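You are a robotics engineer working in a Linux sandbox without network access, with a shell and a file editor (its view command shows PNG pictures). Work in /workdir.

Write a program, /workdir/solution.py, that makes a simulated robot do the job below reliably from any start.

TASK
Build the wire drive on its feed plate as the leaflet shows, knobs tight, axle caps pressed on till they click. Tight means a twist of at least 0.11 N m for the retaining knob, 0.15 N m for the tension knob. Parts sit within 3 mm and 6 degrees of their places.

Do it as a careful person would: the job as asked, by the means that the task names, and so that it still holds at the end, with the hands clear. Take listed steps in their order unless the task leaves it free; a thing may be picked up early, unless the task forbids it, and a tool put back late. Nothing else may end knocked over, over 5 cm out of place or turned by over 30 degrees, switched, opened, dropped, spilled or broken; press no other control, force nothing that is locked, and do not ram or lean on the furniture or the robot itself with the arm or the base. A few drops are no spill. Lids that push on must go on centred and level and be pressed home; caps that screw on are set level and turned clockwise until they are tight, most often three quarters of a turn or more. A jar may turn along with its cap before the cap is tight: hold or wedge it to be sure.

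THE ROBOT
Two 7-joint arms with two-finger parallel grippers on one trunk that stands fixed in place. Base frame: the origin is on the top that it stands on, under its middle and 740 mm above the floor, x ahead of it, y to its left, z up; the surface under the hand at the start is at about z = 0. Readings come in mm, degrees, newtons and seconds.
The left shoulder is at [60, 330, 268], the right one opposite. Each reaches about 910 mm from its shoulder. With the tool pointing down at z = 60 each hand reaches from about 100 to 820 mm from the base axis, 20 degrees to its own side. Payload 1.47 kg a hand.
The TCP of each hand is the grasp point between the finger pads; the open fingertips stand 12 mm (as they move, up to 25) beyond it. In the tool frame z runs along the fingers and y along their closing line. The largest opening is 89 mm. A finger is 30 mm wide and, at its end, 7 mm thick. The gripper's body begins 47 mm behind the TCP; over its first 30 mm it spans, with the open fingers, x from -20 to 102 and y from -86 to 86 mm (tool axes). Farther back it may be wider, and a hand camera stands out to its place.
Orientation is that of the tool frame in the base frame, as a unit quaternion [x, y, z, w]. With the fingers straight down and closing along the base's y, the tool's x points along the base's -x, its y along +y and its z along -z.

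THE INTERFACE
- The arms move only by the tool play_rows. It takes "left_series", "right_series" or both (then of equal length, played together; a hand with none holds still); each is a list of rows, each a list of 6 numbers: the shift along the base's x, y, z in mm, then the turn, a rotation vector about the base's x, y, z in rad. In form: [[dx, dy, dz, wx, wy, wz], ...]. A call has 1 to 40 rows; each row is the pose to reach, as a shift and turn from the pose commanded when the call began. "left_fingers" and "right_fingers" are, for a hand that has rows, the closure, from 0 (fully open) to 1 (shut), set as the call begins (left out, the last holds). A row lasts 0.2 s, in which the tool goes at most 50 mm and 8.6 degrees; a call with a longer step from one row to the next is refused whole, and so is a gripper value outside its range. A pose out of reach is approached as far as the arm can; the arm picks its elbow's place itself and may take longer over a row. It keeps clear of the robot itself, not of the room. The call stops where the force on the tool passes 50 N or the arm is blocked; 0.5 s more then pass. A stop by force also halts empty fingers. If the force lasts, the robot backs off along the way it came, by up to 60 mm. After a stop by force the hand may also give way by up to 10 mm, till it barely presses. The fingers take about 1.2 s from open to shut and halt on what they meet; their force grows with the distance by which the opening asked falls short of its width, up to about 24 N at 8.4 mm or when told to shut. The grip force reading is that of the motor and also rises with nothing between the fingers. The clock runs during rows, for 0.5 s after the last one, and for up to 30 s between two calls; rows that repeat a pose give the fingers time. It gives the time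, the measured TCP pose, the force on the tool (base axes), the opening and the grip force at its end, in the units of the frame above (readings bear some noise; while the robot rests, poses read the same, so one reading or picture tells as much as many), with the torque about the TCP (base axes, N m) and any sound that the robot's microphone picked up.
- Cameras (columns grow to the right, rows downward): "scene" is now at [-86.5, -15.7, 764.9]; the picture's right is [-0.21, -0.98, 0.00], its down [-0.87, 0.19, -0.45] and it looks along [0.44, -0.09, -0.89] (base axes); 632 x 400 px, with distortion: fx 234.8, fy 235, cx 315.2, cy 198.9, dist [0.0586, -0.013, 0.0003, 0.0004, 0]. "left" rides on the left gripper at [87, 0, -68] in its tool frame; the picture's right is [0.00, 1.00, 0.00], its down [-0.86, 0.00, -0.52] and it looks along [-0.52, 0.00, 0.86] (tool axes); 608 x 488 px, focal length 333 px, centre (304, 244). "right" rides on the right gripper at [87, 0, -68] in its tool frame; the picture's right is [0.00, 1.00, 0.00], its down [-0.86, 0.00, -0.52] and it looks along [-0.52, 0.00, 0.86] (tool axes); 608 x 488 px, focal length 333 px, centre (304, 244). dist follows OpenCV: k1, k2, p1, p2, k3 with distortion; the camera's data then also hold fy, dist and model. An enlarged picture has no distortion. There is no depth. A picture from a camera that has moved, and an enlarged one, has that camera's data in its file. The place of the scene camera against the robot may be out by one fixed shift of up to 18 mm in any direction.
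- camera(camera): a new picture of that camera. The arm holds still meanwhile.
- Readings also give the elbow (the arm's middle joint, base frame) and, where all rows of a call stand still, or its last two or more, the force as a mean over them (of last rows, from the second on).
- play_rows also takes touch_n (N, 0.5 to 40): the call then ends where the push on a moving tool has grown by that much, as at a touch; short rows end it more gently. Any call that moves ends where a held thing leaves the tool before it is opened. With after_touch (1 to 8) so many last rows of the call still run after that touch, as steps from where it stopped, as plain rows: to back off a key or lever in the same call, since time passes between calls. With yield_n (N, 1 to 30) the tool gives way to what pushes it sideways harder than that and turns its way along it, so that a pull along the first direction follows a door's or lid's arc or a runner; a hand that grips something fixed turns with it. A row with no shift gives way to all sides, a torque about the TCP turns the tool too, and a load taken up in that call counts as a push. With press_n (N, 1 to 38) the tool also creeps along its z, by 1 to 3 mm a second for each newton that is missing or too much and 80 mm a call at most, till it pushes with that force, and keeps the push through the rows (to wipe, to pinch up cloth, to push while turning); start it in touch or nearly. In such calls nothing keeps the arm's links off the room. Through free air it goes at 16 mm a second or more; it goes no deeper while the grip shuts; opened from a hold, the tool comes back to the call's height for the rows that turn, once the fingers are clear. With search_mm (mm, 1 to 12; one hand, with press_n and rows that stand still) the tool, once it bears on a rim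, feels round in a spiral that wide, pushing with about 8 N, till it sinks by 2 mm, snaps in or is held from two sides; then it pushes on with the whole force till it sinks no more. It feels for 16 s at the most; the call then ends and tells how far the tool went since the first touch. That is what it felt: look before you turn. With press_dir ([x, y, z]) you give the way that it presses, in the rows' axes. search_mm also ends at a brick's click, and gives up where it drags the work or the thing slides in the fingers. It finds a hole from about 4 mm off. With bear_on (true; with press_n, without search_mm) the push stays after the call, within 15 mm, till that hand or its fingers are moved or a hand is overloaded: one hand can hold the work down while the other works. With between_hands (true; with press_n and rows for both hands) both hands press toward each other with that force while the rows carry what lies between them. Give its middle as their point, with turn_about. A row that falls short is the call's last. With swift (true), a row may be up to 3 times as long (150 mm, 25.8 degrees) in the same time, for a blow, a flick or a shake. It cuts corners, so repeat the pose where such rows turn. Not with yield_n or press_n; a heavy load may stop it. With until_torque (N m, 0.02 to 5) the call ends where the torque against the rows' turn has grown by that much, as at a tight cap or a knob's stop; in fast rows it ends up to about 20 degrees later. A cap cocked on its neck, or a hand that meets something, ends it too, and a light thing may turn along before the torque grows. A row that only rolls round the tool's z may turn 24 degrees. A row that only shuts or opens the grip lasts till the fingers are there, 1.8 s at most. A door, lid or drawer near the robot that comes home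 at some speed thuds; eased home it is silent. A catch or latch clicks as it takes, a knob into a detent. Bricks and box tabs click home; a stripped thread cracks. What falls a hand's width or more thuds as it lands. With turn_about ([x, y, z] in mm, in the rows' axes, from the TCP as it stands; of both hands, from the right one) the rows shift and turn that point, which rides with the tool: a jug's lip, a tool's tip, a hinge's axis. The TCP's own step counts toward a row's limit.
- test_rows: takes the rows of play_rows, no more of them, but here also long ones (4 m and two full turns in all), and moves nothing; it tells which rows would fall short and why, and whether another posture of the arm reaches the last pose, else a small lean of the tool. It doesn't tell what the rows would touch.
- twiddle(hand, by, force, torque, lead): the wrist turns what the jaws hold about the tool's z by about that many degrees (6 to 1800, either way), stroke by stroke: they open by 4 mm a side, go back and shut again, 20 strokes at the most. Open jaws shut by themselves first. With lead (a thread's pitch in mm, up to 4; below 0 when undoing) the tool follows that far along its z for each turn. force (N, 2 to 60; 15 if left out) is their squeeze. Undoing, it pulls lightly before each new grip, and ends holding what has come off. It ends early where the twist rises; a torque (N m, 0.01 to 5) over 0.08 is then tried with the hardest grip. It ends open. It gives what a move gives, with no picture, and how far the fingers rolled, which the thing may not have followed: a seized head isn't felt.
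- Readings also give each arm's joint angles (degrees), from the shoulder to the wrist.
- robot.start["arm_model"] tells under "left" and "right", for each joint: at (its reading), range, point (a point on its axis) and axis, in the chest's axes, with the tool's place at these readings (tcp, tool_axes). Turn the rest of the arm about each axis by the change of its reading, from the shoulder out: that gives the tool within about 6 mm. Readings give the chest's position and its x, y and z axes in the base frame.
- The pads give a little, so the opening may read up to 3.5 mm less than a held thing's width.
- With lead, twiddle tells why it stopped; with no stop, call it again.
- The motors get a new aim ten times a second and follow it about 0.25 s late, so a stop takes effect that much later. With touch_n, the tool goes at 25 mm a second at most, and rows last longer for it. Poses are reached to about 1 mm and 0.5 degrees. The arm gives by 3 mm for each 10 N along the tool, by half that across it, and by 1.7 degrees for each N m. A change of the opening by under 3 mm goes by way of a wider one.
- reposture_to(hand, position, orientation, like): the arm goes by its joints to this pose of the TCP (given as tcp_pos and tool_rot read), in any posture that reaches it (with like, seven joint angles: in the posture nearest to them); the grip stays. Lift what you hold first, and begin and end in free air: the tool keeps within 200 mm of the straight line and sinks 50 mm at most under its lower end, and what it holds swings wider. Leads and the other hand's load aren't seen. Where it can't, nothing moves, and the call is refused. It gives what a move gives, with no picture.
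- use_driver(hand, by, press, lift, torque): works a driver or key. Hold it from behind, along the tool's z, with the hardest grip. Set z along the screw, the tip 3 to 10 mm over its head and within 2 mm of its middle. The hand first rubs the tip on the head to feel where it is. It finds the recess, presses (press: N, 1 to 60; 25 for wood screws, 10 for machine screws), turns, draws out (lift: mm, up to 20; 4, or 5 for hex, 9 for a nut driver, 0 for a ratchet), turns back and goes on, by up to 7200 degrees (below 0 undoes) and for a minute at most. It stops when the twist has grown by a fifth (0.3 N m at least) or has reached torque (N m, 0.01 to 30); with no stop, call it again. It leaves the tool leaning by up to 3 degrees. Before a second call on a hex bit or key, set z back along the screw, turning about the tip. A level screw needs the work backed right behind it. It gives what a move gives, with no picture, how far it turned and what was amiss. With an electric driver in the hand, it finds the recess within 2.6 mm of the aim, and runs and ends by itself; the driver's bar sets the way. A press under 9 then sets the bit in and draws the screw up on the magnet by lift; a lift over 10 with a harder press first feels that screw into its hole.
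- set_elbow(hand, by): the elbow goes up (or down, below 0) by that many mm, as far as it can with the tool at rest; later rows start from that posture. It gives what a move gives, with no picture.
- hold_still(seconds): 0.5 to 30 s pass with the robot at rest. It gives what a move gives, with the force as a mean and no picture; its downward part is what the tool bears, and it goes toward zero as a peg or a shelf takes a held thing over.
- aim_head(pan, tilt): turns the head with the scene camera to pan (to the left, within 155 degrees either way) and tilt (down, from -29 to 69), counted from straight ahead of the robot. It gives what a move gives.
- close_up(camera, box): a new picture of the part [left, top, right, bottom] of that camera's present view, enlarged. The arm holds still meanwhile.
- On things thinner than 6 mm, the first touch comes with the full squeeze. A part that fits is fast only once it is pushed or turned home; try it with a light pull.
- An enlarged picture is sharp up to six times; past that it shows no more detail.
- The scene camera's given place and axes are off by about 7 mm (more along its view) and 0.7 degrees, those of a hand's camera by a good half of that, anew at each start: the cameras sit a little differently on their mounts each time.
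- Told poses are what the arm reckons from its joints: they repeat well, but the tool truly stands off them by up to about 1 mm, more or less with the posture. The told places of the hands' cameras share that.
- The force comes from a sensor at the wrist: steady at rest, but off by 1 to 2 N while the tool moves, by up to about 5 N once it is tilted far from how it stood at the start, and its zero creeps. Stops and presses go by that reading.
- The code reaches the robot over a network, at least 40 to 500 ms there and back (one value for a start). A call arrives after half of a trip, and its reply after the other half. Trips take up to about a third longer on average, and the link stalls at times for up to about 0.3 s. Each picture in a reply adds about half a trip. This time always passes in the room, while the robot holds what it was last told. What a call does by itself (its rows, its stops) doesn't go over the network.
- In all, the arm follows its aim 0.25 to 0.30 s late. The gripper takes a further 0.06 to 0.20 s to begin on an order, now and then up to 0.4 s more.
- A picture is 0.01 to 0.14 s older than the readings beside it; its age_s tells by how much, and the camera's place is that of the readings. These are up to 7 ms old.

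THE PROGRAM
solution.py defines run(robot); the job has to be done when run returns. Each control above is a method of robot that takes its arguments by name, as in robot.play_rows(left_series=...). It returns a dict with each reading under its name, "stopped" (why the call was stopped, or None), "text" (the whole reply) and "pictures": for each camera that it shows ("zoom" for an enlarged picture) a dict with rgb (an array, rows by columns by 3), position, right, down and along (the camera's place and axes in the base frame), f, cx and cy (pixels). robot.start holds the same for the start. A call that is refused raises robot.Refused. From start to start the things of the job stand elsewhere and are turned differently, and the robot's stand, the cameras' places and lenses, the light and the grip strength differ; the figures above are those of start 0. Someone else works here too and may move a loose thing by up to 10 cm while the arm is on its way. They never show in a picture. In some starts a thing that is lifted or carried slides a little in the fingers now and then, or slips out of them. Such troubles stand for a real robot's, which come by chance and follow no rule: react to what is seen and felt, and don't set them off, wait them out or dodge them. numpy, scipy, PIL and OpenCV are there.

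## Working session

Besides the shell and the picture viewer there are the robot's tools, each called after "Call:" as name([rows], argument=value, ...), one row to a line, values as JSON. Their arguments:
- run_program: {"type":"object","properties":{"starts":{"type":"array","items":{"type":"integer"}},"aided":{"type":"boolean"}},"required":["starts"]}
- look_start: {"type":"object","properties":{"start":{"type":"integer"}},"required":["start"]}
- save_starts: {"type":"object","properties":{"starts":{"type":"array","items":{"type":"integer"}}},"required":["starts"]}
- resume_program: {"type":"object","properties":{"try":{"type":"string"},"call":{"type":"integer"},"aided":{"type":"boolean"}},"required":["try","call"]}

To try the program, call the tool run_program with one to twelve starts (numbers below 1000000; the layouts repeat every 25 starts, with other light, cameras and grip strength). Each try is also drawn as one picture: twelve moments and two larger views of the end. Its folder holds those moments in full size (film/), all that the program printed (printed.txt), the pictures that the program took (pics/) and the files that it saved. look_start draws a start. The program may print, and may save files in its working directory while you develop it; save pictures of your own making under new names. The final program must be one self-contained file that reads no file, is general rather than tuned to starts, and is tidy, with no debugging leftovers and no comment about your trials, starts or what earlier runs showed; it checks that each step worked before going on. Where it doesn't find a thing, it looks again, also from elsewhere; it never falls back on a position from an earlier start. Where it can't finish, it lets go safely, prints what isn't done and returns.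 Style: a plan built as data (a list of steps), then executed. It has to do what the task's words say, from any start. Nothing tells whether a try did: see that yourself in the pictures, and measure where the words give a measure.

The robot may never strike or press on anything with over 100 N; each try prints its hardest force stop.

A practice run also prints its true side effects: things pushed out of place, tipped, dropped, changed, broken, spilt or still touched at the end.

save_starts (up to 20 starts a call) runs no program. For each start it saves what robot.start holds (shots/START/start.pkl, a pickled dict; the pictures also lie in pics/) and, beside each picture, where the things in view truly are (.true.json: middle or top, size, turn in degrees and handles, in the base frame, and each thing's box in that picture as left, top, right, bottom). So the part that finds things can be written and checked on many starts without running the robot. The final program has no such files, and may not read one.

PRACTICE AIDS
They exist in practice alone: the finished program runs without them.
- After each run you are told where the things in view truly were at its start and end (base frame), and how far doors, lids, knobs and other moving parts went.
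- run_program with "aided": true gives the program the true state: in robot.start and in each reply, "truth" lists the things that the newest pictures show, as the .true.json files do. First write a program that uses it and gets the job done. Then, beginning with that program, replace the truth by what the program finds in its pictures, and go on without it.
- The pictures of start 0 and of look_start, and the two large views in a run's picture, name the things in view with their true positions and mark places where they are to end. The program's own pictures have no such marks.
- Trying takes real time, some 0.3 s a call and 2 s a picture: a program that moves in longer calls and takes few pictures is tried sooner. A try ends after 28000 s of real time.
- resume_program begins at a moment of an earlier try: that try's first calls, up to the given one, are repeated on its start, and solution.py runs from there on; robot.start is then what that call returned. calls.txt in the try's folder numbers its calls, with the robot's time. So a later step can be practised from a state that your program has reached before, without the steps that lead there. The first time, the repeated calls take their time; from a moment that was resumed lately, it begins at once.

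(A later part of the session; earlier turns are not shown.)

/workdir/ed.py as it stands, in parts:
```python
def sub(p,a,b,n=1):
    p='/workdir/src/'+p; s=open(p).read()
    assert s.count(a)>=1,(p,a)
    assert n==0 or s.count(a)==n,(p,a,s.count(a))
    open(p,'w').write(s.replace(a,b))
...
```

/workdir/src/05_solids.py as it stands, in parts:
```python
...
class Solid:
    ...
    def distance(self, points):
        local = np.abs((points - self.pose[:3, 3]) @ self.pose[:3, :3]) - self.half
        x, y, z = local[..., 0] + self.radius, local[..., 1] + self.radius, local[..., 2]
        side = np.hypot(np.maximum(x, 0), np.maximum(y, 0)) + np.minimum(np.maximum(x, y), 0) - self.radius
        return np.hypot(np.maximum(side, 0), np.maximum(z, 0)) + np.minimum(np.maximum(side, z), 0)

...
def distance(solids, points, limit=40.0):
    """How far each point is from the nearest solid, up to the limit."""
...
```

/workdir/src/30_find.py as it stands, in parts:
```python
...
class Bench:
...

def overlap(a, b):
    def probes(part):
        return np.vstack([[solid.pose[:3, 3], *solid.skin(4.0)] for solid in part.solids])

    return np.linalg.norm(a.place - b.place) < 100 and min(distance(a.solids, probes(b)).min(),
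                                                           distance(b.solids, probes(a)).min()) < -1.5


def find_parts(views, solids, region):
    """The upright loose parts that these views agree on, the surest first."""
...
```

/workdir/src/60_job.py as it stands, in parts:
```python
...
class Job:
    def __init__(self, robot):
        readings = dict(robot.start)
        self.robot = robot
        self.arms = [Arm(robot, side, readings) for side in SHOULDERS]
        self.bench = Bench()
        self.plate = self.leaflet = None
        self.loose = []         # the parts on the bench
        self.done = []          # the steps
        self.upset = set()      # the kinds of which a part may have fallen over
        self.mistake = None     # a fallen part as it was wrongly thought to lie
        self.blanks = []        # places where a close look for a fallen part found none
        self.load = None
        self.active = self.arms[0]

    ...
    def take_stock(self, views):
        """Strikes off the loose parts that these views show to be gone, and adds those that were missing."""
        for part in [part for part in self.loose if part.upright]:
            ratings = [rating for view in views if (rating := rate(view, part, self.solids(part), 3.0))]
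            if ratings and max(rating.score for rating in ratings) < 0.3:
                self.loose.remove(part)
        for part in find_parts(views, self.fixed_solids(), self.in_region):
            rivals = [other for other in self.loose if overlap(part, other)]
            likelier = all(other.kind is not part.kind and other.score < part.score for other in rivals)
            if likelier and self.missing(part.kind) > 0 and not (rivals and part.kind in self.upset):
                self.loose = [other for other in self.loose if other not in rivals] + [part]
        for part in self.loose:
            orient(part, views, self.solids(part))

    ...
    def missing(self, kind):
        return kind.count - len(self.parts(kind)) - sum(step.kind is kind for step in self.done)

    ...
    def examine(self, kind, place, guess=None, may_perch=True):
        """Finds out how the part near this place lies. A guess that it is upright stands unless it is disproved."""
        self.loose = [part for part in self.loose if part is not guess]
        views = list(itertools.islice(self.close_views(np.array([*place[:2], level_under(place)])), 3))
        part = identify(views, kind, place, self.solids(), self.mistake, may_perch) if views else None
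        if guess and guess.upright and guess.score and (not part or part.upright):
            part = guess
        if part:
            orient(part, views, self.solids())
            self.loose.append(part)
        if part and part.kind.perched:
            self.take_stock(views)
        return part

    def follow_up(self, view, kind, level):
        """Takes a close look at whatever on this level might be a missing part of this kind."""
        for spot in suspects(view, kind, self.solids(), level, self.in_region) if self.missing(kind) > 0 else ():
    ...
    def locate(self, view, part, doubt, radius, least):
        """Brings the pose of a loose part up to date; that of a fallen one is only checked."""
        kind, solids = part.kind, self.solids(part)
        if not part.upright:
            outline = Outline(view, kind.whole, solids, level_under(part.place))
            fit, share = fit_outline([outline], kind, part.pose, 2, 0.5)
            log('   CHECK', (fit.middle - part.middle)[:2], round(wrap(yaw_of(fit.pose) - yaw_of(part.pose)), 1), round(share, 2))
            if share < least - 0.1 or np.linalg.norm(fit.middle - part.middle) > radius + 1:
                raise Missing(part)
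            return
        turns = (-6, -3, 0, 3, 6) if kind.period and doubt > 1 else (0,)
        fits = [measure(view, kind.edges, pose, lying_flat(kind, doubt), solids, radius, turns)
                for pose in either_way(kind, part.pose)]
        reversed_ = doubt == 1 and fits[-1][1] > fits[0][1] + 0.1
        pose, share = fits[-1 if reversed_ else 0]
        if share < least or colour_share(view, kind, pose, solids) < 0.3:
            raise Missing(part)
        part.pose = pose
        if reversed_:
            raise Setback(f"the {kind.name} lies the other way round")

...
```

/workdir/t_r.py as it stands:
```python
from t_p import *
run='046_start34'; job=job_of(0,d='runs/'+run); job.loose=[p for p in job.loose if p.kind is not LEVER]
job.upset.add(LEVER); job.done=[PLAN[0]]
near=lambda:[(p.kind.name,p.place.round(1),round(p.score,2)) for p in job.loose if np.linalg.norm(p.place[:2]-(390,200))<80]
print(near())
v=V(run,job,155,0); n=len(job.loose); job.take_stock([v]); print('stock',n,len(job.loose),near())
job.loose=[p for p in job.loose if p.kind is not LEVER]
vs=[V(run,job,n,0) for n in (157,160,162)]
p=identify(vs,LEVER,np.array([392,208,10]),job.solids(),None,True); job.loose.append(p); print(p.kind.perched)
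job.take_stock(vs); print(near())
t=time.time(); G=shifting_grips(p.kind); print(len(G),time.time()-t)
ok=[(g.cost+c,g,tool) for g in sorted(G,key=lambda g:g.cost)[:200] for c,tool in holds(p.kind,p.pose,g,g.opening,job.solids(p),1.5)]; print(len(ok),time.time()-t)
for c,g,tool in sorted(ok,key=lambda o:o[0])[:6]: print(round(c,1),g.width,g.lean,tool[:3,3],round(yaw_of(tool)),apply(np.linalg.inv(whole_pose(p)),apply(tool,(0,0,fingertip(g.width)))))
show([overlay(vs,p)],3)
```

```bash
cd /workdir && cat src/40_arm.py src/50_plan.py; cat dev_tail.py dev_main.py dev_tort.py dev_res.py
```

```text
# ---------------------------------------------------------------- the arms

DOWN = turn("y", 180)
ROW_SHIFT, ROW_TURN, ROW_ROLL, MAX_ROWS, SETTLING_ROWS = 44.0, 7.8, 22.0, 40, 2
ROLL_LIMIT = 155.0
SHOULDER_HEIGHT, WRIST_LENGTH, WRIST_OFFSET = 268.0, 247.0, 76.0
SHORTEST_SPAN, LONGEST_SPAN = 138.0, 642.0      # from the shoulder to the wrist's bend
WRIST_ROOM = 125.0                              # what the wrist's housings need round the tool's axis
NEAREST, FARTHEST = 200.0, 670.0                # of the wrist from the shoulder's axis, for a look from above
TRAVEL_HEIGHT = 145.0                           # of the TCP of an empty hand
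RELAXING_HEIGHT = 260.0
ROLL_RANGE = (30.0, 330.0)
ROUTE_MARGIN = 15.0
MAX_SLANT = 0.65
PARK = (165, 500, 330, 180, 0, 0)      # so far round that its elbow and shoulder leave the middle free


class Setback(Exception):
    """Something did not go as planned; the step may be tried again."""


class Impasse(Exception):
    """The job cannot go on."""


class Obstructed(Setback):
    """The hand did not get where it was sent."""


class OutOfReach(Obstructed):
    """The arm cannot go where it was asked to."""


class Missing(Setback):
    def __init__(self, part):
        super().__init__(f"the {part.kind.name} is not where it was")
        self.part = part


def thinned(poses, count):
    return [poses[index] for index in np.unique(np.linspace(0, len(poses) - 1, count).round().astype(int))]


@functools.cache
def hand_skin(opening):
    solids = fingers(opening)
    return np.concatenate([solid.skin(3.5 if index % 5 < 2 else 7.0) for index, solid in enumerate(solids)]
                          + [solid.skin(14.0) for solid in HAND_BODY])


def spread_over(poses, points):
    """The points in each of the poses."""
    poses = np.asarray(poses)
    return points @ poses[:, :3, :3].transpose(0, 2, 1) + poses[:, None, :3, 3]


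def drawn_back(pose, rise):
    """The tool's pose so much higher on its way down, which is along the fingers unless they lean far."""
    slant = pose[:2, 2] / pose[2, 2]
    return frame((*slant * rise / max(1.0, np.linalg.norm(slant) / MAX_SLANT), rise)) @ pose


def hovering(pose, z=TRAVEL_HEIGHT):
    return drawn_back(pose, max(0.0, z - pose[2, 3]))


def straight(start, goal, step):
    """Poses on the straight way to the goal."""
    shift = goal[:3, 3] - start[:3, 3]
    spin = Rotation.from_matrix(goal[:3, :3] @ start[:3, :3].T).as_rotvec()
    count = max(1, int(np.ceil(max(np.linalg.norm(shift) / step, np.degrees(np.linalg.norm(spin)) / ROW_TURN))))
    return [frame(start[:3, 3] + shift * share, Rotation.from_rotvec(spin * share).as_matrix() @ start[:3, :3])
            for share in np.linspace(0, 1, count + 1)[1:]]


def wrist_of(pose):
    return pose[:2, 3] - WRIST_LENGTH * pose[:2, 2]


class Arm:
    def __init__(self, robot, side, readings):
        self.robot, self.side, self.readings = robot, side, readings
        self.sign = 1 if side == "left" else -1
        self.shoulder = SHOULDERS[side]
        self.camera = Camera()
        self.plate = None              # the plate's pose as this arm reckons it
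        self.refused = []              # poses that proved out of reach
        self.misses = 0                # how often the part of this step has not gone home in this hand
        self.sounds = []
        self.offset = np.zeros(3)      # from the TCP as it is read to the TCP as the camera's place has it

    def reading(self, name):
        return np.asarray(self.readings[f"{self.side}_{name}"], float)

    @property
    def pose(self):
        return frame(self.reading("tcp_pos") + self.offset, Rotation.from_quat(self.reading("tool_rot")).as_matrix())

    @property
    def opening(self):
        return float(self.reading("grip_width"))

    @property
    def parked(self):
        return np.linalg.norm((self.pose - self.unpolar(PARK))[:3, 3]) < 20

    @property
    def twisted(self):
        return abs(self.reading("joint angles")[2]) > 40 or self.flipped

    @property
    def flipped(self):
        """Whether the wrist has gone over to its other side, where it soon meets its stops."""
        angles = self.reading("joint angles")
        return angles[5] < 0 or abs(angles[4]) > 100

    @property
    def clicked(self):
        """Whether a cap was heard to snap on, and not to pop off again."""
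        return self.sounds[-1:] == ["snap"]

    def call(self, control, **arguments):
        try:
            reply = getattr(self.robot, control)(**arguments)
        except self.robot.Refused as refusal:
            raise OutOfReach(f"{control} was refused: {refusal}") from None
        self.readings.update(reply)
        self.sounds += re.findall("snap|pop", str(reply.get("heard", "")))
        return reply

    def polar(self, pose):
        """A pose as this arm sees it: bearing (outward), radius, height, roll of the wrist, and two leans."""
        x, y = pose[:2, 3] - self.shoulder
        bearing = np.degrees(np.arctan2(y, x))
        yaw, side_lean, lean = Rotation.from_matrix((pose @ DOWN)[:3, :3]).as_euler("ZXY", degrees=True)
        roll = self.sign * (yaw - bearing) % 360
        return np.array([self.sign * bearing, np.hypot(x, y), pose[2, 3], roll, side_lean, lean])

    def unpolar(self, values):
        bearing, radius, z, roll, side_lean, lean = values
        return (flat(*self.shoulder, z, self.sign * bearing) @ flat(radius, 0, 0, self.sign * roll)
                @ turn("x", side_lean) @ turn("y", lean) @ DOWN)

    def span(self, pose):
        x, y, z = apply(np.linalg.inv(pose), (*self.shoulder, SHOULDER_HEIGHT))
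        return np.hypot(np.hypot(x, y) - WRIST_OFFSET, z + WRIST_LENGTH)

    def strain(self, pose):
        """A cost that is low for a comfortable pose, rises near the arm's limits and is infinite beyond them."""
        own = np.linalg.norm(wrist_of(pose) - self.shoulder)
        other = np.linalg.norm(wrist_of(pose) - self.shoulder * (1, -1))
        roll = self.sign * (yaw_of(pose) - np.degrees(np.arctan2(*(pose[:2, 3] - self.shoulder)[::-1]))) % 360
        outward = pose[:2, 2] @ (wrist_of(pose) - self.shoulder) / own
        bend_height = pose[2, 3] - WRIST_LENGTH * pose[2, 2] - WRIST_OFFSET * outward
        slack = np.array([self.span(pose) - SHORTEST_SPAN, LONGEST_SPAN - max(map(self.span, (pose, hovering(pose)))),
                          own - 155, other - 130, 2 * (roll - ROLL_RANGE[0]), 2 * (ROLL_RANGE[1] - roll),
                          2 * (bend_height - 105)])
        cost = np.inf if slack.min() < 0 else np.exp(-slack / 30) @ (2, 1, 1, 8, 1, 1, 1) + own / 1000
        for refused in self.refused:
            apart = np.linalg.norm(wrist_of(refused) - wrist_of(pose)) + abs(refused[2, 3] - pose[2, 3])
            turned = abs(wrap(yaw_of(refused) - yaw_of(pose)))
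            likeness = np.exp(-(apart / 40) ** 2) * (1 + 4 * np.exp(-(turned / 45) ** 2))
            cost += np.inf if apart < 8 and turned < 15 else likeness
        return float(cost)

    @contextlib.contextmanager
    def bound_for(self, pose):
        """Notes the pose as one to shun if the hand fails to get there."""
        try:
            yield
        except Obstructed:
            self.refused.append(pose)
            raise

    def easiest(self, options):
        return min(((cost + self.strain(pose), pose) for cost, pose in options), key=lambda pair: pair[0],
                   default=(np.inf, None))

    def arc(self, start, goal):
        """Poses from start to goal that go round the shoulder and never wind the wrist past its stop."""
        a, b = self.polar(start), self.polar(goal)
        change = b - a
        shift = np.linalg.norm([np.radians(change[0]) * max(a[1], b[1]), change[1], change[2]])
        angle = abs(change[0] + change[3]) + np.hypot(change[4], change[5])
        count = int(np.ceil(max(shift / ROW_SHIFT, angle / ROW_TURN)))
        return [self.unpolar(a + change * (index + 1) / count) for index in range(count)]

    def within_reach(self, pose):
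        values = self.polar(pose)
        radius = np.linalg.norm(wrist_of(pose) - self.shoulder)
        values[1] += np.clip(radius, NEAREST, FARTHEST) - radius
        return self.unpolar(values)

    def over(self, place, height, roll, aside):
        """An upright pose so high over this place and so far from it towards the camera's side."""
        pose = self.unpolar((self.polar(frame(place) @ DOWN)[0], 0, 0, roll, 0, 0))
        pose[:3, 3] = place + aside * pose[:3, 0] + (0, 0, height)
        return self.within_reach(pose)

    def backed(self, pose, length):
        """The pose shifted towards the open space in front of the robot."""
        way = (self.unpolar((-35, 400, 0, 0, 0, 0)) - pose)[:3, 3] * (1, 1, 0)
        return frame(way * min(1.0, length / (np.linalg.norm(way) + 1e-9))) @ pose

    @staticmethod
    def gap(poses, solids, opening):
        skin = np.concatenate([solid.skin(16.0) for solid in HAND_BODY + fingers(opening)])
        return distance(solids, spread_over(poses, skin), 60.0).min()

    def routes(self, start, goal, solids, opening):
        """Arcs that keep the hand off the solids, each with its least gap; some back into the open before they turn."""
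        margin = min(ROUTE_MARGIN, self.gap([start, goal], solids, opening) - 2)
        for first, last in sorted(itertools.product((0, 70, 150), repeat=2), key=sum):
            stops = [start, self.backed(start, first), self.backed(goal, last), goal]
            path = [pose for a, b in zip(stops, stops[1:]) if not np.allclose(a, b)
                    for pose in self.arc(a, b)] or [goal]
            if (gap := self.gap(path, solids, opening)) > margin:
                yield path, gap

    def shoulder_solid(self):
        """The housing that stands out sideways from the shoulder."""
        return box(-62, 62, 0, -125 * self.sign, 195, 345).at(flat(*self.shoulder, 0, self.sign * PARK[0]))

    def relax(self):
        """Stands the hand upright, high up, with the wrist unflipped and the elbow in line with shoulder and hand."""
        if self.pose[2, 3] < RELAXING_HEIGHT:
            with contextlib.suppress(OutOfReach):
                self.move(at_height(self.pose, RELAXING_HEIGHT))
        angles, (bearing, radius, z, roll, _, _) = self.reading("joint angles"), self.polar(self.pose)
        roll = np.clip(roll, *ROLL_RANGE)
        goal = self.within_reach(self.unpolar((bearing, radius, z, roll, 0, 0)))
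        with contextlib.suppress(OutOfReach):
            self.call("reposture_to", hand=self.side, position=list(goal[:3, 3]),
                      orientation=list(Rotation.from_matrix(goal[:3, :3]).as_quat()),
                      like=[-bearing, angles[1], 0, angles[3], 0, abs(angles[5]), roll - 180])

    def rows(self, poses):
        """The poses as shifts and turns from here; a turn goes on growing past the half circle."""
        here, spin, rows = self.pose, np.zeros(3), []
        for pose in poses:
            short = Rotation.from_matrix(pose[:3, :3] @ here[:3, :3].T).as_rotvec()
            spin = min(short, short * (1 - 2 * np.pi / max(np.linalg.norm(short), 0.1)),
                       key=lambda other: np.linalg.norm(other - spin))
            rows.append([*map(float, pose[:3, 3] - here[:3, 3]), *map(float, spin)])
        return {f"{self.side}_series": rows}

    def reaches(self, poses):
        return "fall short" not in self.robot.test_rows(**self.rows(thinned(poses, MAX_ROWS)))["text"]

    def play(self, poses, opening=None, **options):
        """Moves through the poses, and tells why it was stopped, if it was."""
        if opening is not None:
            options[f"{self.side}_fingers"] = float(np.clip(1 - opening / FULL_OPENING, 0, 1))
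        return self.call("play_rows", **self.rows(poses), **options)["stopped"]

    def follow(self, path, opening=None):
        path = path + SETTLING_ROWS * path[-1:]
        for poses in np.array_split(path, -(-len(path) // MAX_ROWS)):
            if stopped := self.play(poses, opening):
                raise Obstructed(f"the {self.side} hand was stopped: {stopped}")
            if np.linalg.norm(self.pose[:3, 3] - poses[-1][:3, 3]) > 3 and "out of reach" in self.readings["text"]:
                raise OutOfReach(f"the {self.side} hand fell short")

    def move(self, goal, opening=None, step=ROW_SHIFT):
        self.follow(straight(self.pose, goal, step), opening)

    def settle(self, goal):
        """Goes to a pose close by, in several moves if the arm sticks."""
        for _ in range(3):
            if np.linalg.norm((self.pose - goal)[:3, 3]) > 0.6:
                self.move(goal)

    def rise(self, goal):
        """Goes up to this pose or, where the arm cannot, to one as high that lies farther out in the open."""
        try:
            self.move(goal, step=22)
        except OutOfReach:
            ways_out = (straight(self.pose, self.backed(goal, length), 22) for length in (30, 60, 120))
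            if not (path := next(filter(self.reaches, ways_out), None)):
                raise
            self.follow(path)
        if self.flipped:
            self.relax()

    def feel(self, goal, force, step=5.0):
        """Moves straight to the goal unless the hand meets something, and tells whether it did."""
        stopped = self.play(straight(self.pose, goal, step), touch_n=force)
        if stopped and "as much as was asked" not in stopped:
            raise Obstructed(f"the {self.side} hand was stopped: {stopped}")
        return bool(stopped)

    def search(self):
        """Feels round for the hole, then takes the push off again."""
        self.play([self.pose], press_n=10, search_mm=4, press_dir=[0, 0, -1])
        self.move(raised(self.pose, 0.5))

    def stroke(self, place, way, opening, most=360.0):
        """Sets the fingers and rolls the upright hand about this place, clockwise for a `way` of 1. Tells how far."""
        sweep = np.clip(ROLL_LIMIT + way * self.sign * self.reading("joint angles")[6], 0, most)
        yaw, angles = yaw_of(self.pose), np.linspace(0, sweep, int(sweep // ROW_ROLL) + 2)
        if stopped := self.play([flat(*place, yaw - way * angle) @ DOWN for angle in (0, *angles)], opening):
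            raise Obstructed(f"the {self.side} hand was stopped: {stopped}")
        return sweep

    def set_fingers(self, opening):
        self.play([self.pose], opening)

    def view(self, picture):
        view = View(picture, self.camera, self.opening)
        self.offset = view.tool[:3, 3] - self.reading("tcp_pos")
        return view

    def look(self):
        return self.view(self.robot.camera(camera=self.side)["pictures"][self.side])

    def look_at(self, points, border):
        """An enlarged picture of these points and `border` mm round them."""
        eye = self.pose @ CAMERA_IN_TOOL @ twist(self.camera.mount)
        local = apply(np.linalg.inv(eye), points)
        picture = self.robot.start["pictures"][self.side]
        size = np.array(np.shape(picture["rgb"])[1::-1], float)
        pixels = (picture["cx"], picture["cy"]) + picture["f"] * local[:, :2] / local[:, 2:]
        half = (np.ptp(pixels, axis=0) / 2 + border * picture["f"] / local[:, 2].min()) / size
        half = np.clip(half.max(), 1 / 12, 1 / 2) * size
        middle = np.clip((pixels.min(0) + pixels.max(0)) / 2, half, size - half)
        reply = self.robot.close_up(camera=self.side, box=[*map(float, middle - half), *map(float, middle + half)])
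        return self.view(reply["pictures"]["zoom"])


# ---------------------------------------------------------------- the plan

@dataclass(eq=False)
class Step:
    """One part to fit. Heights are above the plate."""
    picture: int           # its number in the leaflet
    kind: Kind
    seat: np.ndarray       # in the plate's frame
    entry: float           # where the part's underside first meets its pin or socket
    on_axle: bool = False  # the seat moves with the play of a lever
    click: bool = False
    torque: float = 0.0    # N m
    thread: float = 0.0    # how far above its seat it rests before it is turned

    @property
    def name(self):
        side = {-1: " on the wire-in side", 0: "", 1: " on the torch side"}[int(np.sign(self.seat[0, 3]))]
        return f"step {self.picture}: {self.kind.name}{side}"


def pair(picture, kind, place, z, entry, **finish):
    return [Step(picture, kind, flat(side * place[0], place[1], z, 90 + 90 * side), entry, **finish)
            for side in (-1, 1)]


PLAN = [*pair(2, LEVER, PIVOT, 0, 21.8),
        Step(3, INLET, flat(-OUTER_SOCKET, WIRE_LINE, 0, 0), 10),
        Step(3, CENTRE, flat(0, WIRE_LINE, 0, 0), 10),
        Step(3, OUTLET, flat(OUTER_SOCKET, WIRE_LINE, 0, 180), 10),
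        *pair(4, GEAR, SHAFT, 0, 36.2),
        Step(4, PINION, flat(*MOTOR_SHAFT, 0), 19.6),
        *pair(5, DRIVE_ROLLER, SHAFT, 10, 36.2),
        *pair(6, PRESSURE_ROLLER, AXLE, 10, 34, on_axle=True),
        *pair(7, CAP, AXLE, 27, 34, on_axle=True, click=True),
        *pair(8, RETAINING_KNOB, SHAFT, 26, 36.2, torque=0.11, thread=6.2),
        *pair(9, TENSION_KNOB, STUD, 10, 21.8, torque=0.15, thread=6.2),
        Step(10, GUARD, flat(0, GUARD_PIN[1], 0), 17.7)]


# ================= DEV
import re, pickle, os, time, sys
np.set_printoptions(suppress=True, precision=2, linewidth=200)
T0=time.time()
class Spy:
    def __init__(s, robot, n=0):
        s.r=robot; s.start=robot.start; s.Refused=robot.Refused; s.n=n; s.truth=None; s.t=0
    def __getattr__(s, name):
        def f(**kw):
            s.n+=1
            try: out=getattr(s.r,name)(**kw)
            except s.Refused as e:
                log('REFUSED',name,e); raise
            s.t=out.get('t',s.t)
            if out.get('truth'): s.truth=out['truth']
            side=kw.get('hand') or ('left' if 'left_series' in kw else 'right')
            if name in('camera','close_up'): log(f'#{s.n}',name,kw['camera'])
            elif name=='test_rows': log(f'#{s.n}',name,re.sub(r'row \d+(, \d+)+ ','',out['text'])[:170])
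            else:
                rows=kw.get(side+'_series',[])
                log(f'#{s.n} t{s.t:.0f} r{time.time()-T0:.0f}',name.replace('play_rows',''),side,len(rows),np.round(rows[-1][:3],1) if rows else '',{k:(round(v,2) if isinstance(v,float) else v) for k,v in kw.items() if 'series' not in k and k not in('position','orientation','like')},
                    '->',out.get(side+'_tcp_pos'),'F',out.get(side+'_force'),'Mz',(out.get(side+'_wrist_torque') or [0,0,0])[2],'J',' '.join(str(round(j)) for j in out.get(side+'_joint angles',[])),'w',out.get(side+'_grip_width'),(out.get('stopped') or '')[:90],
                    {k:v for k,v in out.items() if not k.startswith(('left','right','chest','head','stopped')) and k not in('t','text','stopped','pictures','truth')} or '')
                if name not in('play_rows','reposture_to') or 'press_n' in kw or 'out of reach' in out['text'] or 'ound' in out['text']: log('   TEXT',' | '.join(l for l in out['text'].split('\n') if not l.startswith(('left_','right_','chest','head','t:','left joints allow','right joints allow'))))
            return out
        return f
LOG=None
def log(*a):
    global LOG
    if LOG is None: LOG=open('log.txt','w')
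    print(*a,file=LOG,flush=True)
def pose_text(p):
    return '%s yaw %.2f tilt %s'%(p[:3,3].round(2),yaw_of(p),np.degrees(p[:2,2]).round(2))
_measure=measure
NM=[0]
def measure(view,edges,pose,spread,solids=(),*a,**k):
    out,share=_measure(view,edges,pose,spread,solids,*a,**k)
    NM[0]+=1
    m=edges[:,0].mean(0)
    log('   measure',NM[0],sys._getframe(1).f_code.co_name,'d',(apply(out,m)-apply(pose,m)).round(2),'dyaw %.2f'%wrap(yaw_of(out)-yaw_of(pose)),'tilt',np.degrees(out[:2,2]).round(2),'share %.2f'%share,'n',view.sees(apply(pose,edges[:,0]),solids).sum())
    im=view.rgb.copy(); e=edges[view.sees(apply(pose,edges[:,0]),solids)]
    for p in view.project(apply(out,e[:,0])): cv2.circle(im,(int(p[0]*16),int(p[1]*16)),18,(0,255,0),-1,cv2.LINE_AA,4)
    cv2.imwrite('m%03d.jpg'%NM[0],im[...,::-1])
    return out,share
def save(job,spy):
    st=dict(n=spy.n,plate=job.plate,leaflet=job.leaflet,wood=job.bench.wood,active=job.arms.index(job.active),loose=[((KINDS+LIES).index(p.kind),p.pose,p.score,p.nose) for p in job.loose],done=[PLAN.index(s) for s in job.done],
            arms=[(a.camera.mount,a.camera.wood,a.plate) for a in job.arms],pics={k:{**v} for k,v in spy.start['pictures'].items()})
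    pickle.dump(st,open('state%02d.pkl'%len(job.done),'wb')); log('== state',len(job.done),'call',spy.n)
def load(robot,path):
    st=pickle.load(open(path,'rb')); spy=Spy(robot,st['n']); spy.start=dict(spy.start); spy.start['pictures']=st['pics']; job=Job(spy)
    job.plate,job.leaflet,job.bench.wood=st['plate'],st['leaflet'],st['wood']
    job.loose=[Part((KINDS+LIES)[k],*r) for k,*r in st['loose']]; job.done=[PLAN[i] for i in st['done']]
    for a,(m,w,p) in zip(job.arms,st['arms']): a.camera.mount,a.camera.wood,a.plate=m,w,p
    job.active=job.arms[st.get('active',0)]
    return job,spy
_run=run
_carry=Job.carry_out
def carry_out(self,step):
    if not self.done: log('LOOSE',[(p.kind.name,p.place[:2].round().tolist(),round(p.score,2)) for p in self.loose],'plate',pose_text(self.plate),[a.plate is not None for a in self.arms],'leaflet',None if self.leaflet is None else pose_text(self.leaflet))
    save(self,self.robot); log('=====',step.name)
    return _carry(self,step)
Job.carry_out=carry_out
_print=print
def print(*a,**k):
    if 'file' not in k: log('PRINT',*a)
    _print(*a,**k)
def run(robot):
    _run(Spy(robot)); _print('real %.0f s'%(time.time()-T0))

RNG=np.random.default_rng(0)
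SKIP=(LEVER,INLET,CENTRE,OUTLET,GEAR); TORT=set(); INV=set(); CUR=[None]
_fit=Job.fit
def fit(self,step):
    CUR[0]=step
    return _fit(self,step)
Job.fit=fit
_lift=Job.lift
def lift(self,load):
    _lift(self,load)
    step=CUR[0]; arm=load.arm
    if step.kind in SKIP or step in TORT or not load.part.upright or load.part.kind is not step.kind or (step.kind.count==2 and step.seat[0,3]>0 and step.kind not in (CAP,RETAINING_KNOB,TENSION_KNOB)): return
    TORT.add(step)
    places=self.free_places()[:60]
    for _ in range(60):
        place=places[RNG.integers(len(places))][1]
        side=step.kind in (LEVER,GUARD) or (step.kind in (INLET,OUTLET,CENTRE) and RNG.random()<0.5)
        lean=(RNG.choice([-50,50]),0) if side else (0,RNG.uniform(50,70))
        tool=flat(place[0],place[1],RNG.uniform(75,100)+25*side,RNG.uniform(0,360))@turn('x',lean[0])@turn('y',lean[1])@DOWN
        above=at_height(tool,150)
        if arm.strain(tool)<2.5 and np.isfinite(crowding([tool],88.8,self.solids(),8.0)[0]) and distance(self.leaflet_solids()+placed(self.assembly(),self.plate),apply(tool,[(0,0,-247)]),250.)[0]>125 and self.can_visit(arm,tool,above):
            self.travel(arm,above); arm.move(tool)
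            arm.set_fingers(load.grip.width+16)
            load.part.pose=flat(*place)
            log('TORTURE',step.name,lean,pose_text(tool))
            arm.move(above)
            raise Setback('torture')
Job.lift=lift
_stand=Job.stand_up
def stand_up(self,part):
    step=CUR[0]; lie=part.kind
    log('STAND',lie.name,lie.tilt,lie.spin,pose_text(part.pose),[ (t['name'],t.get('middle')) for t in (self.robot.truth or []) if 'middle' in t and np.linalg.norm(np.array(t['middle'][:2])-part.middle[:2])<25],part.middle)
    if step not in INV and lie.tilt==90 and lie.whole in (CAP,RETAINING_KNOB,TENSION_KNOB,GUARD) and RNG.random()<0.5:
        INV.add(step)
        pts=apply(turn('y',-80),np.vstack(lie.corners)); standing=frame((-pts[:,0].mean(),0,-pts[:,2].min()))@turn('y',-80)
        gs=[]
        for g in pinches(lie,180,-20):
            g.turned=standing@g.tool
            if apply(g.turned,[(x,0,fingertip(g.width)) for x in(-16,16)])[:,2].min()>0: gs.append(g)
        if gs and (choice:=self.choose([part],sorted(gs,key=lambda g:g.cost)[:3])):
            log('INVERT'); self.pick(*choice); part.kind,part.score=lie.whole,0.0; self.load.held=np.linalg.inv(self.load.grip.turned); return self.put_down()
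    return _stand(self,part)
Job.stand_up=stand_up
def run(robot):
    global RNG
    RNG=np.random.default_rng(int(abs(robot.start['left_tcp_pos'][0])*10))
    _run(Spy(robot)); _print('real %.0f s'%(time.time()-T0))


def run(robot):
    path,n=open('/workdir/resume.txt').read().split()
    job,spy=load(robot,'/workdir/runs/'+path)
    try:
        for step in [s for s in PLAN if s not in job.done][:int(n)]:
            job.carry_out(step)
    except (Setback, Impasse) as error:
        print(f"Stopping: {error}")
    job.stand_clear()
    _print('done',len(job.done),'real %.0f s'%(time.time()-T0))
```

```bash
cd /workdir && cat > e5.py <<'EOF'
from ed import *
J='src/60_job.py'
sub(J,'''        self.done = []          # the steps
''','''        self.vanished = []      # the parts that were struck off that list
        self.done = []          # the steps
''')
sub(J,'''                self.loose.remove(part)
        for part in find_parts(''','''                self.loose.remove(part)
                self.vanished.append(part)
        for part in find_parts(''')
sub(J,'''        if part and part.kind.perched:
            self.take_stock(views)
''','''        if part and part.kind.perched:
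            for other in reversed(self.vanished):
                if overlap(part, other, 5.0) and other.kind is not kind and self.missing(other.kind) > 0:
                    self.loose.append(other)
            self.take_stock(views)
''')
sub(J,'''        reversed_ = doubt == 1 and fits[-1][1] > fits[0][1] + 0.1
        pose, share = fits[-1 if reversed_ else 0]''','''        backwards = doubt == 1 and fits[-1][1] > fits[0][1] + 0.1
        pose, share = fits[-1 if backwards else 0]''')
sub(J,"        if reversed_:","        if backwards:")
F='src/30_find.py'
sub(F,'''def overlap(a, b):
''','''def overlap(a, b, gap=-1.5):
''')
sub(F,"distance(b.solids, probes(a)).min()) < -1.5","distance(b.solids, probes(a)).min()) < gap")
EOF
cat ed.py; python3 e5.py && sed -i 's/^job.take_stock(vs); print(near())/job.loose+=[o for o in job.vanished if overlap(p,o,5.0)]; job.take_stock(vs); print(near())/' t_r.py && python3 t_r.py && timeout 500 python3 t_q.py
```

```text
def sub(p,a,b,n=1):
    p='/workdir/src/'+p; s=open(p).read()
    assert s.count(a)>=1,(p,a)
    assert n==0 or s.count(a)==n,(p,a,s.count(a))
    open(p,'w').write(s.replace(a,b))
def between(p,a,b,new):
    p='/workdir/src/'+p; s=open(p).read(); i=s.index(a); j=s.index(b,i) if b else len(s)
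    open(p,'w').write(s[:i]+new+s[j:])Traceback (most recent call last):
  File "/workdir/e5.py", line 3, in <module>
    sub(J,'''        self.done = []          # the steps
    ~~~^^^^^^^^^^^^^^^^^^^^^^^^^^^^^^^^^^^^^^^^^^^^^^^^^
    ''','''        self.vanished = []      # the parts that were struck off that list
    ^^^^^^^^^^^^^^^^^^^^^^^^^^^^^^^^^^^^^^^^^^^^^^^^^^^^^^^^^^^^^^^^^^^^^^^^^^^^^^^^^
            self.done = []          # the steps
            ^^^^^^^^^^^^^^^^^^^^^^^^^^^^^^^^^^^
    ''')
    ^^^^
  File "/workdir/ed.py", line 2, in sub
    p='/workdir/src/'+p; s=open(p).read()
                           ~~~~^^^
FileNotFoundError: [Errno 2] No such file or directory: '/workdir/src/src/60_job.py'
```

```bash
cd /workdir && sed -i "s#'src/#'#" e5.py && python3 e5.py && sed -i 's/^job.take_stock(vs); print(near())/job.loose+=[o for o in job.vanished if overlap(p,o,5.0)]; job.take_stock(vs); print(near())/' t_r.py && python3 t_r.py && timeout 500 python3 t_q.py
```

```text
[('carrier gear', array([350.7, 187.7,  -0. ]), np.float64(0.79))]
stock 17 17 [('pressure lever', array([394.4, 204.1,  -0. ]), np.float64(0.57))]
   IDENTIFY pressure lever 3 [(0, 0, -166, 2743, 0.5), (0, 0, -167, 2743, 0.5), (0, 0, -167, 2743, 0.5), (90, 90, 108, 2735, 0.57), (90, 90, 108, 2735, 0.57)]
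   FREE gain 1.427 share 0.71 [-0.8 -1.5  5. ] 10.0 [389.4 205.5  -1.8]
   SHARP 0.079 share 0.71
True
[('pressure lever', array([389.4, 205.5,   0. ]), 1.0), ('carrier gear', array([350.7, 187.7,  -0. ]), np.float64(0.79))]
1025 2.070028066635132
145 2.4172255992889404
1.6 23 0 [389.35 205.72  27.24] -158 [ 1.   -0.16 -4.83]
1.6 23 0 [389.35 205.72  27.24] 22 [ 1.   -0.16 -4.83]
1.7 20 0 [389.37 205.73  27.29] -163 [ 0.98 -0.16 -4.82]
1.7 20 0 [389.37 205.73  27.29] 17 [ 0.98 -0.16 -4.82]
1.7 20 0 [389.38 205.73  27.29] 17 [ 0.98 -0.16 -4.82]
1.7 20 0 [389.38 205.73  27.29] -163 [ 0.98 -0.16 -4.82]
42_start2   pressure  [(90, 90, -164, 3850, np.flo |[(90, 90, -164, 3592, 0.77) FREE gain 1.013 share 0.79 [-0.2  0.2 -1. ] 90.0 [261.9 275.9  -1. ] SHARP 0.074 share 0.77 False
42_start2   pressure  [(0, 0, 154, 4437, np.float6 |[(0, 0, 154, 4141, 0.74), ( FREE gain 1.006 share 0.75 [ 0.   0.2 -0.5] 2.0 [242.1 304.5  -1.5] SHARP 0.085 share 0.74 False
42_start2   inlet gui [(90, 90, -148, 2053, np.flo |[(90, 90, -147, 1963, 0.82) FREE gain 1.010 share 0.83 [ 0.  -0.  -0.3] 88.0 [ 548.6 -261.4   -1.6] SHARP 0.070 share 0.82 False
42_start2   inlet gui [(90, 90, -90, 1887, np.floa |[(90, 90, -89, 1773, 0.74), FREE gain 1.031 share 0.77 [-0.  -0.2 -1. ] 90.0 [ 380.8 -279.4   -1.2] SHARP 0.063 share 0.74 False
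42_start2   inlet gui [(0, 0, 1, 1719, np.float64( |[(0, 0, -1, 1628, 0.8), (0, FREE gain 1.015 share 0.82 [ 0.  0. -1.] 0.0 [ 388.8 -279.2   -1. ] SHARP 0.071 share 0.80 False
42_start2   centre gu [(90, 90, 67, 1891, np.float |[(90, 90, 67, 1768, 0.78),  FREE gain 1.011 share 0.81 [ 0.   0.  -0.8] 92.0 [ 225.3 -200.8   -2.3] SHARP 0.118 share 0.78 False
42_start2   centre gu [(90, 90, 152, 1945, np.floa |[(90, 90, 151, 1821, 0.81), FREE gain 1.013 share 0.84 [-0.2  0.  -0.7] 90.0 [ 202.2 -118.7   -1.4] SHARP 0.111 share 0.81 False
42_start2   centre gu [(0, 0, 33, 1280, np.float64 |[(0, 0, 34, 1199, 0.63), (0 FREE gain 1.028 share 0.66 [ 0.3  0.  -1.5] 1.0 [ 220.9 -159.3   -1.6] SHARP 0.080 share 0.63 False
42_start2   outlet gu [(90, 90, -157, 2101, np.flo |[(90, 90, -158, 1963, 0.82) FREE gain 1.047 share 0.87 [ 0.  -0.  -1.3] 89.0 [ 230.9 -217.1   -2.2] SHARP 0.072 share 0.82 False
42_start2   outlet gu [(0, 0, 32, 1739, np.float64 |[(0, 0, 32, 1631, 0.79), (0 FREE gain 1.022 share 0.82 [ 0.2 -0.3 -1.3] 0.0 [ 220.7 -159.3   -1.4] SHARP 0.064 share 0.79 False
42_start2   carrier g [(0, 0, 0, 3401, np.float64( |[(0, 0, 0, 3181, 0.89), (90 FREE gain 1.025 share 0.92 [-0.2 -0.  -1.8] 178.0 [ 224.  -228.1   -2.3] SHARP 0.191 share 0.89 False
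42_start2   motor pin [(116, 0.0, -75, 633, np.flo |[(116, 0.0, -76, 594, 0.89) SHARP 0.091 share 0.89 False
42_start7   pressure  [(0, 0, 168, 4345, np.float6 |[(0, 0, 168, 4059, 0.75), ( FREE gain 1.006 share 0.76 [ 0.  0. -1.] 2.0 [ 247.2 -458.4   -1.5] SHARP 0.082 share 0.75 False
42_start7   pressure  [(0, 0, -146, 3717, np.float |[(0, 0, -146, 3469, 0.76),  FREE gain 1.003 share 0.76 [ 0.   0.  -0.2] 0.0 [ 397.5 -148.    -0.2] SHARP 0.074 share 0.76 False
42_start7   inlet gui [(90, 0, -6, 1911, np.float6 |[(90, 0, -6, 1789, 0.86), ( FREE gain 1.007 share 0.88 [ 0.   0.  -0.5] 89.0 [202.6 475.7  -0.8] SHARP 0.064 share 0.86 False
42_start7   inlet gui [(90, 0, -60, 1915, np.float |[(90, 0, 120, 1790, 0.87),  FREE gain 1.009 share 0.89 [ 0.   0.  -0.5] 91.0 [359.3 460.5  -1. ] SHARP 0.064 share 0.87 False
42_start7   inlet gui [(0, 0, 121, 1832, np.float6 |[(0, 0, 121, 1716, 0.84), ( FREE gain 1.003 share 0.84 [ 0.   0.  -0.5] 0.0 [280.  414.6  -0.5] SHARP 0.066 share 0.84 False
44_start11  motor pin [(0, 0, 0, 2580, np.float64( |[(0, 0, 0, 2414, 0.86), (11 FREE gain 1.000 share 0.86 [0. 0. 0.] 0.0 [441.3 174.9   0. ] SHARP 0.173 share 0.86 False
44_start11  drive rol [(0, 0, 0, 4368, np.float64( |[(0, 0, 0, 4080, 0.96), (90 FREE gain 1.008 share 0.97 [-0.  -0.2 -0.5] 1.0 [ 416.1 -280.2   -0.7] SHARP 0.065 share 0.96 False
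44_start11  pressure  [(0, 0, 0, 2973, np.float64( |[(0, 0, 0, 2782, 0.66), (90 FREE gain 1.003 share 0.66 [-0.2  0.  -0.5] 1.0 [ 369.  -147.2   -0.8] SHARP 0.082 share 0.66 False
44_start11  axle cap  [(0, 0, 0, 1024, np.float64( |[(0, 0, 0, 960, 0.87), (180 FREE gain 1.008 share 0.88 [ 0.   0.  -0.7] 1.0 [411.6 261.7  -0.9] SHARP 0.087 share 0.87 False
44_start11  axle cap  [(180, 0.0, 0, 1003, np.floa |[(180, 0.0, 0, 939, 0.87),  FREE gain 1.008 share 0.88 [ 0.   0.  -0.5] 180.0 [ 391.9 -149.5   -0.5] SHARP 0.071 share 0.87 False
44_start11  axle cap  [(90, 0.0, -90, 907, np.floa |[(90, 0.0, -90, 849, 0.83), FREE gain 1.015 share 0.85 [-0.   0.  -0.5] 88.0 [ 379.1 -204.8   -0.8] SHARP 0.097 share 0.83 False
44_start11  axle cap  [(0, 0, 0, 1016, np.float64( |[(0, 0, 0, 950, 0.86), (180 FREE gain 1.016 share 0.88 [ 0.  -0.2 -1. ] 0.0 [ 400.2 -204.2   -1. ] SHARP 0.092 share 0.86 False
44_start11  retaining [(0, 0, 0, 2117, np.float64( |[(0, 0, 0, 1980, 0.88), (18 FREE gain 1.017 share 0.90 [ 0.  -0.  -0.8] 3.0 [476.8 -93.4  -1.5] SHARP 0.145 share 0.88 False
44_start11  retaining [(180, 0.0, 0, 2058, np.floa |[(180, 0.0, 0, 1925, 0.87), FREE gain 1.022 share 0.90 [ 0. -0. -1.] 178.0 [ 428.7 -160.7   -1.4] SHARP 0.141 share 0.87 False
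44_start11  retaining [(90, 0.0, -89, 1731, np.flo |[(90, 0.0, -90, 1620, 0.82) FREE gain 1.016 share 0.84 [ 0.   0.  -1.2] 91.0 [ 359.1 -222.6   -1.3] SHARP 0.146 share 0.82 False
44_start11  retaining [(180, 0.0, 0, 2062, np.floa |[(180, 0.0, 0, 1929, 0.88), FREE gain 1.018 share 0.90 [-0.2  0.3 -1. ] 1.0 [ 353.  -250.8   -1.2] SHARP 0.136 share 0.88 False
44_start11  retaining [(90, 0.0, -89, 1744, np.flo |[(90, 0.0, -89, 1633, 0.82) FREE gain 1.013 share 0.85 [ 0.  0. -1.] 91.0 [ 319.8 -224.3   -1.2] SHARP 0.153 share 0.82 False
44_start11  retaining [(0, 0, 0, 2087, np.float64( |[(0, 0, 0, 1952, 0.87), (18 FREE gain 1.018 share 0.89 [-0.   0.3 -1. ] 4.0 [ 299.7 -195.4   -1.8] SHARP 0.143 share 0.87 False
44_start11  tension k [(0, 0, 0, 1861, np.float64( |[(0, 0, 0, 1741, 0.66), (90 FREE gain 1.034 share 0.69 [ 0.   0.  -1.2] 2.0 [ 365.7 -265.    -1.5] SHARP 0.102 share 0.66 False
44_start11  tension k [(0, 0, 0, 1918, np.float64( |[(0, 0, 0, 1796, 0.68), (90 FREE gain 1.040 share 0.71 [ 0.5 -0.  -1.5] 2.0 [ 359.6 -219.4   -1.8] SHARP 0.099 share 0.68 False
44_start11  tension k [(0, 0, 0, 1935, np.float64( |[(0, 0, 0, 1810, 0.68), (90 FREE gain 1.027 share 0.71 [ 0.5  0.  -1.2] 2.0 [ 360.7 -221.6   -1.5] SHARP 0.094 share 0.68 False
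44_start11  gear guar [(0, 0, 90, 9362, np.float64 |[(0, 0, 90, 8770, 0.92), (0 FREE gain 1.008 share 0.94 [-0.2  0.  -1. ] 2.0 [ 260.2 -191.3   -1.6] SHARP 0.069 share 0.92 False
44_start2   motor pin [(180, 0.0, 0, 2033, np.floa |[(180, 0.0, 0, 1898, 0.65), FREE gain 1.194 share 0.95 [-2.3 -3.   8.7] 64.0 [258.  333.7   0.9] SHARP 0.124 share 0.95 True
44_start2   motor pin [(180, 0.0, 0, 2034, np.floa |[(180, 0.0, 0, 1901, 0.65), FREE gain 1.189 share 0.94 [-2.2 -3.3  8.5] 64.0 [258.  333.8   0.7] SHARP 0.129 share 0.94 True
44_start2   motor pin [(90, 0.0, 50, 2471, np.floa |[(90, 0.0, 50, 2307, 0.89), FREE gain 1.007 share 0.89 [-0.  -0.   0.8] 89.0 [261.6 334.    0.6] SHARP 0.118 share 0.89 False
44_start2   motor pin [(90, 0.0, -119, 2342, np.fl |[(90, 0.0, -119, 2191, 0.84 FREE gain 1.004 share 0.85 [-0.  -0.  -0.5] 90.0 [ 379.5 -238.3   -0.5] SHARP 0.123 share 0.84 False
44_start2   motor pin [(0, 0, 0, 2656, np.float64( |[(0, 0, 0, 2484, 0.88), (11 FREE gain 1.004 share 0.89 [ 0.  0. -1.] 0.0 [ 200.5 -158.9   -1. ] SHARP 0.164 share 0.88 False
44_start2   drive rol [(0, 0, 0, 4257, np.float64( |[(0, 0, 0, 3981, 0.94), (90 FREE gain 1.013 share 0.96 [ 0.   0.  -0.8] 1.0 [395.9 -79.1  -1. ] SHARP 0.077 share 0.94 False
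44_start2   pressure  [(0, 0, 0, 2920, np.float64( |[(0, 0, 0, 2732, 0.64), (90 FREE gain 1.002 share 0.65 [ 0.  0. -0.] 6.0 [ 382.7 -210.9   -2. ] SHARP 0.084 share 0.64 False
45_start13  centre gu [(0, 0, 2, 1371, 0.67), (0,  |[(0, 0, 4, 1283, 0.68), (0, FREE gain 1.006 share 0.69 [ 0.  -0.2 -0.2] 1.0 [ 340.5 -219.5   -0.4] SHARP 0.085 share 0.68 False
45_start13  carrier g [(0, 0, 0, 3529, 0.92), (90, |[(0, 0, 0, 3302, 0.92), (90 FREE gain 1.005 share 0.93 [ 0.2  0.  -0.5] 3.0 [ 451.4 -269.8   -1.5] SHARP 0.161 share 0.92 False
45_start13  carrier g [(0, 0, 0, 3501, 0.93), (90, |[(0, 0, 0, 3276, 0.92), (90 FREE gain 1.005 share 0.93 [ 0.3 -0.  -0.5] 2.0 [ 436.4 -184.3   -1. ] SHARP 0.152 share 0.92 False
45_start13  pressure  [(0, 0, 0, 3313, 0.73), (90, |[(0, 0, 0, 3102, 0.73), (90 FREE gain 1.001 share 0.73 [0.  0.  0.2] 0.0 [ 613.1 -342.3    0.2] SHARP 0.067 share 0.73 False
45_start13  pressure  [(0, 0, 0, 3288, 0.73), (90, |[(0, 0, 0, 3078, 0.73), (90 FREE gain 1.005 share 0.73 [0.  0.  0.2] 2.0 [ 560.6 -425.6   -0.3] SHARP 0.077 share 0.73 False
45_start13  axle cap  [(180, 0.0, 0, 1005, 0.92),  |[(180, 0.0, 0, 616, 0.78),  FREE gain 1.004 share 0.79 [ 0.  -0.  -0.5] 178.0 [367.6  62.1  -0.8] SHARP 0.058 share 0.78 False
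45_start13  axle cap  [(90, 0.0, 88, 923, 0.86), ( |[(90, 0.0, 88, 865, 0.86),  FREE gain 1.003 share 0.87 [0. 0. 0.] 92.0 [439.6 243.9  -0.2] SHARP 0.070 share 0.86 False
45_start13  axle cap  [(0, 0, 0, 1015, 0.86), (180 |[(0, 0, 0, 952, 0.86), (180 FREE gain 1.007 share 0.87 [ 0.   0.  -0.5] 2.0 [440.5 242.7  -0.7] SHARP 0.073 share 0.86 False
45_start14  outlet gu [(0, 0, 53, 1747, 0.8), (0,  |[(0, 0, 52, 1633, 0.81), (0 FREE gain 1.003 share 0.82 [ 0.  -0.  -0.2] 1.0 [ 422.8 -199.    -0.4] SHARP 0.083 share 0.81 False
45_start14  carrier g [(0, 0, 0, 3573, 0.93), (90, |[(0, 0, 0, 3339, 0.93), (90 FREE gain 1.002 share 0.94 [ 0.   0.  -0.5] 3.0 [481.5 371.6  -1.5] SHARP 0.161 share 0.93 False
45_start3   pressure  [(90, 90, -146, 3899, 0.79), |[(90, 90, -146, 3659, 0.79) FREE gain 1.035 share 0.82 [ 0.   0.3 -1.2] 87.0 [ 679.1 -269.8   -2.1] SHARP 0.075 share 0.79 False
45_start3   pressure  [(0, 0, 32, 4316, 0.75), (0, |[(0, 0, 31, 4046, 0.75), (0 FREE gain 1.010 share 0.77 [-0.   0.  -1.2] 2.0 [ 226.9 -130.1   -1.9] SHARP 0.077 share 0.75 False
45_start8   pressure  [(0, 0, -70, 4264, 0.76), (0 |[(0, 0, -70, 4079, 0.76), ( FREE gain 1.010 share 0.78 [ 0.  0. -1.] 1.0 [311.9 391.7  -1.3] SHARP 0.071 share 0.76 False
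45_start8   pressure  [(0, 0, 180, 4313, 0.71), (0 |[(0, 0, 180, 4049, 0.71), ( FREE gain 1.001 share 0.71 [ 0.   0.  -0.2] 1.0 [198.9 -19.3  -0.4] SHARP 0.102 share 0.71 False
45_start8   pressure  [(0, 0, 153, 4190, 0.74), (0 |[(0, 0, 153, 3921, 0.73), ( FREE gain 1.022 share 0.77 [ 0.2 -0.2 -1.5] 2.0 [227.2  43.2  -2.2] SHARP 0.088 share 0.73 False
45_start8   pressure  [(0, 0, 151, 4208, 0.74), (0 |[(0, 0, 152, 3939, 0.74), ( FREE gain 1.017 share 0.76 [ 0.   0.  -1.3] 1.0 [219.6  47.5  -1.6] SHARP 0.091 share 0.74 False
```

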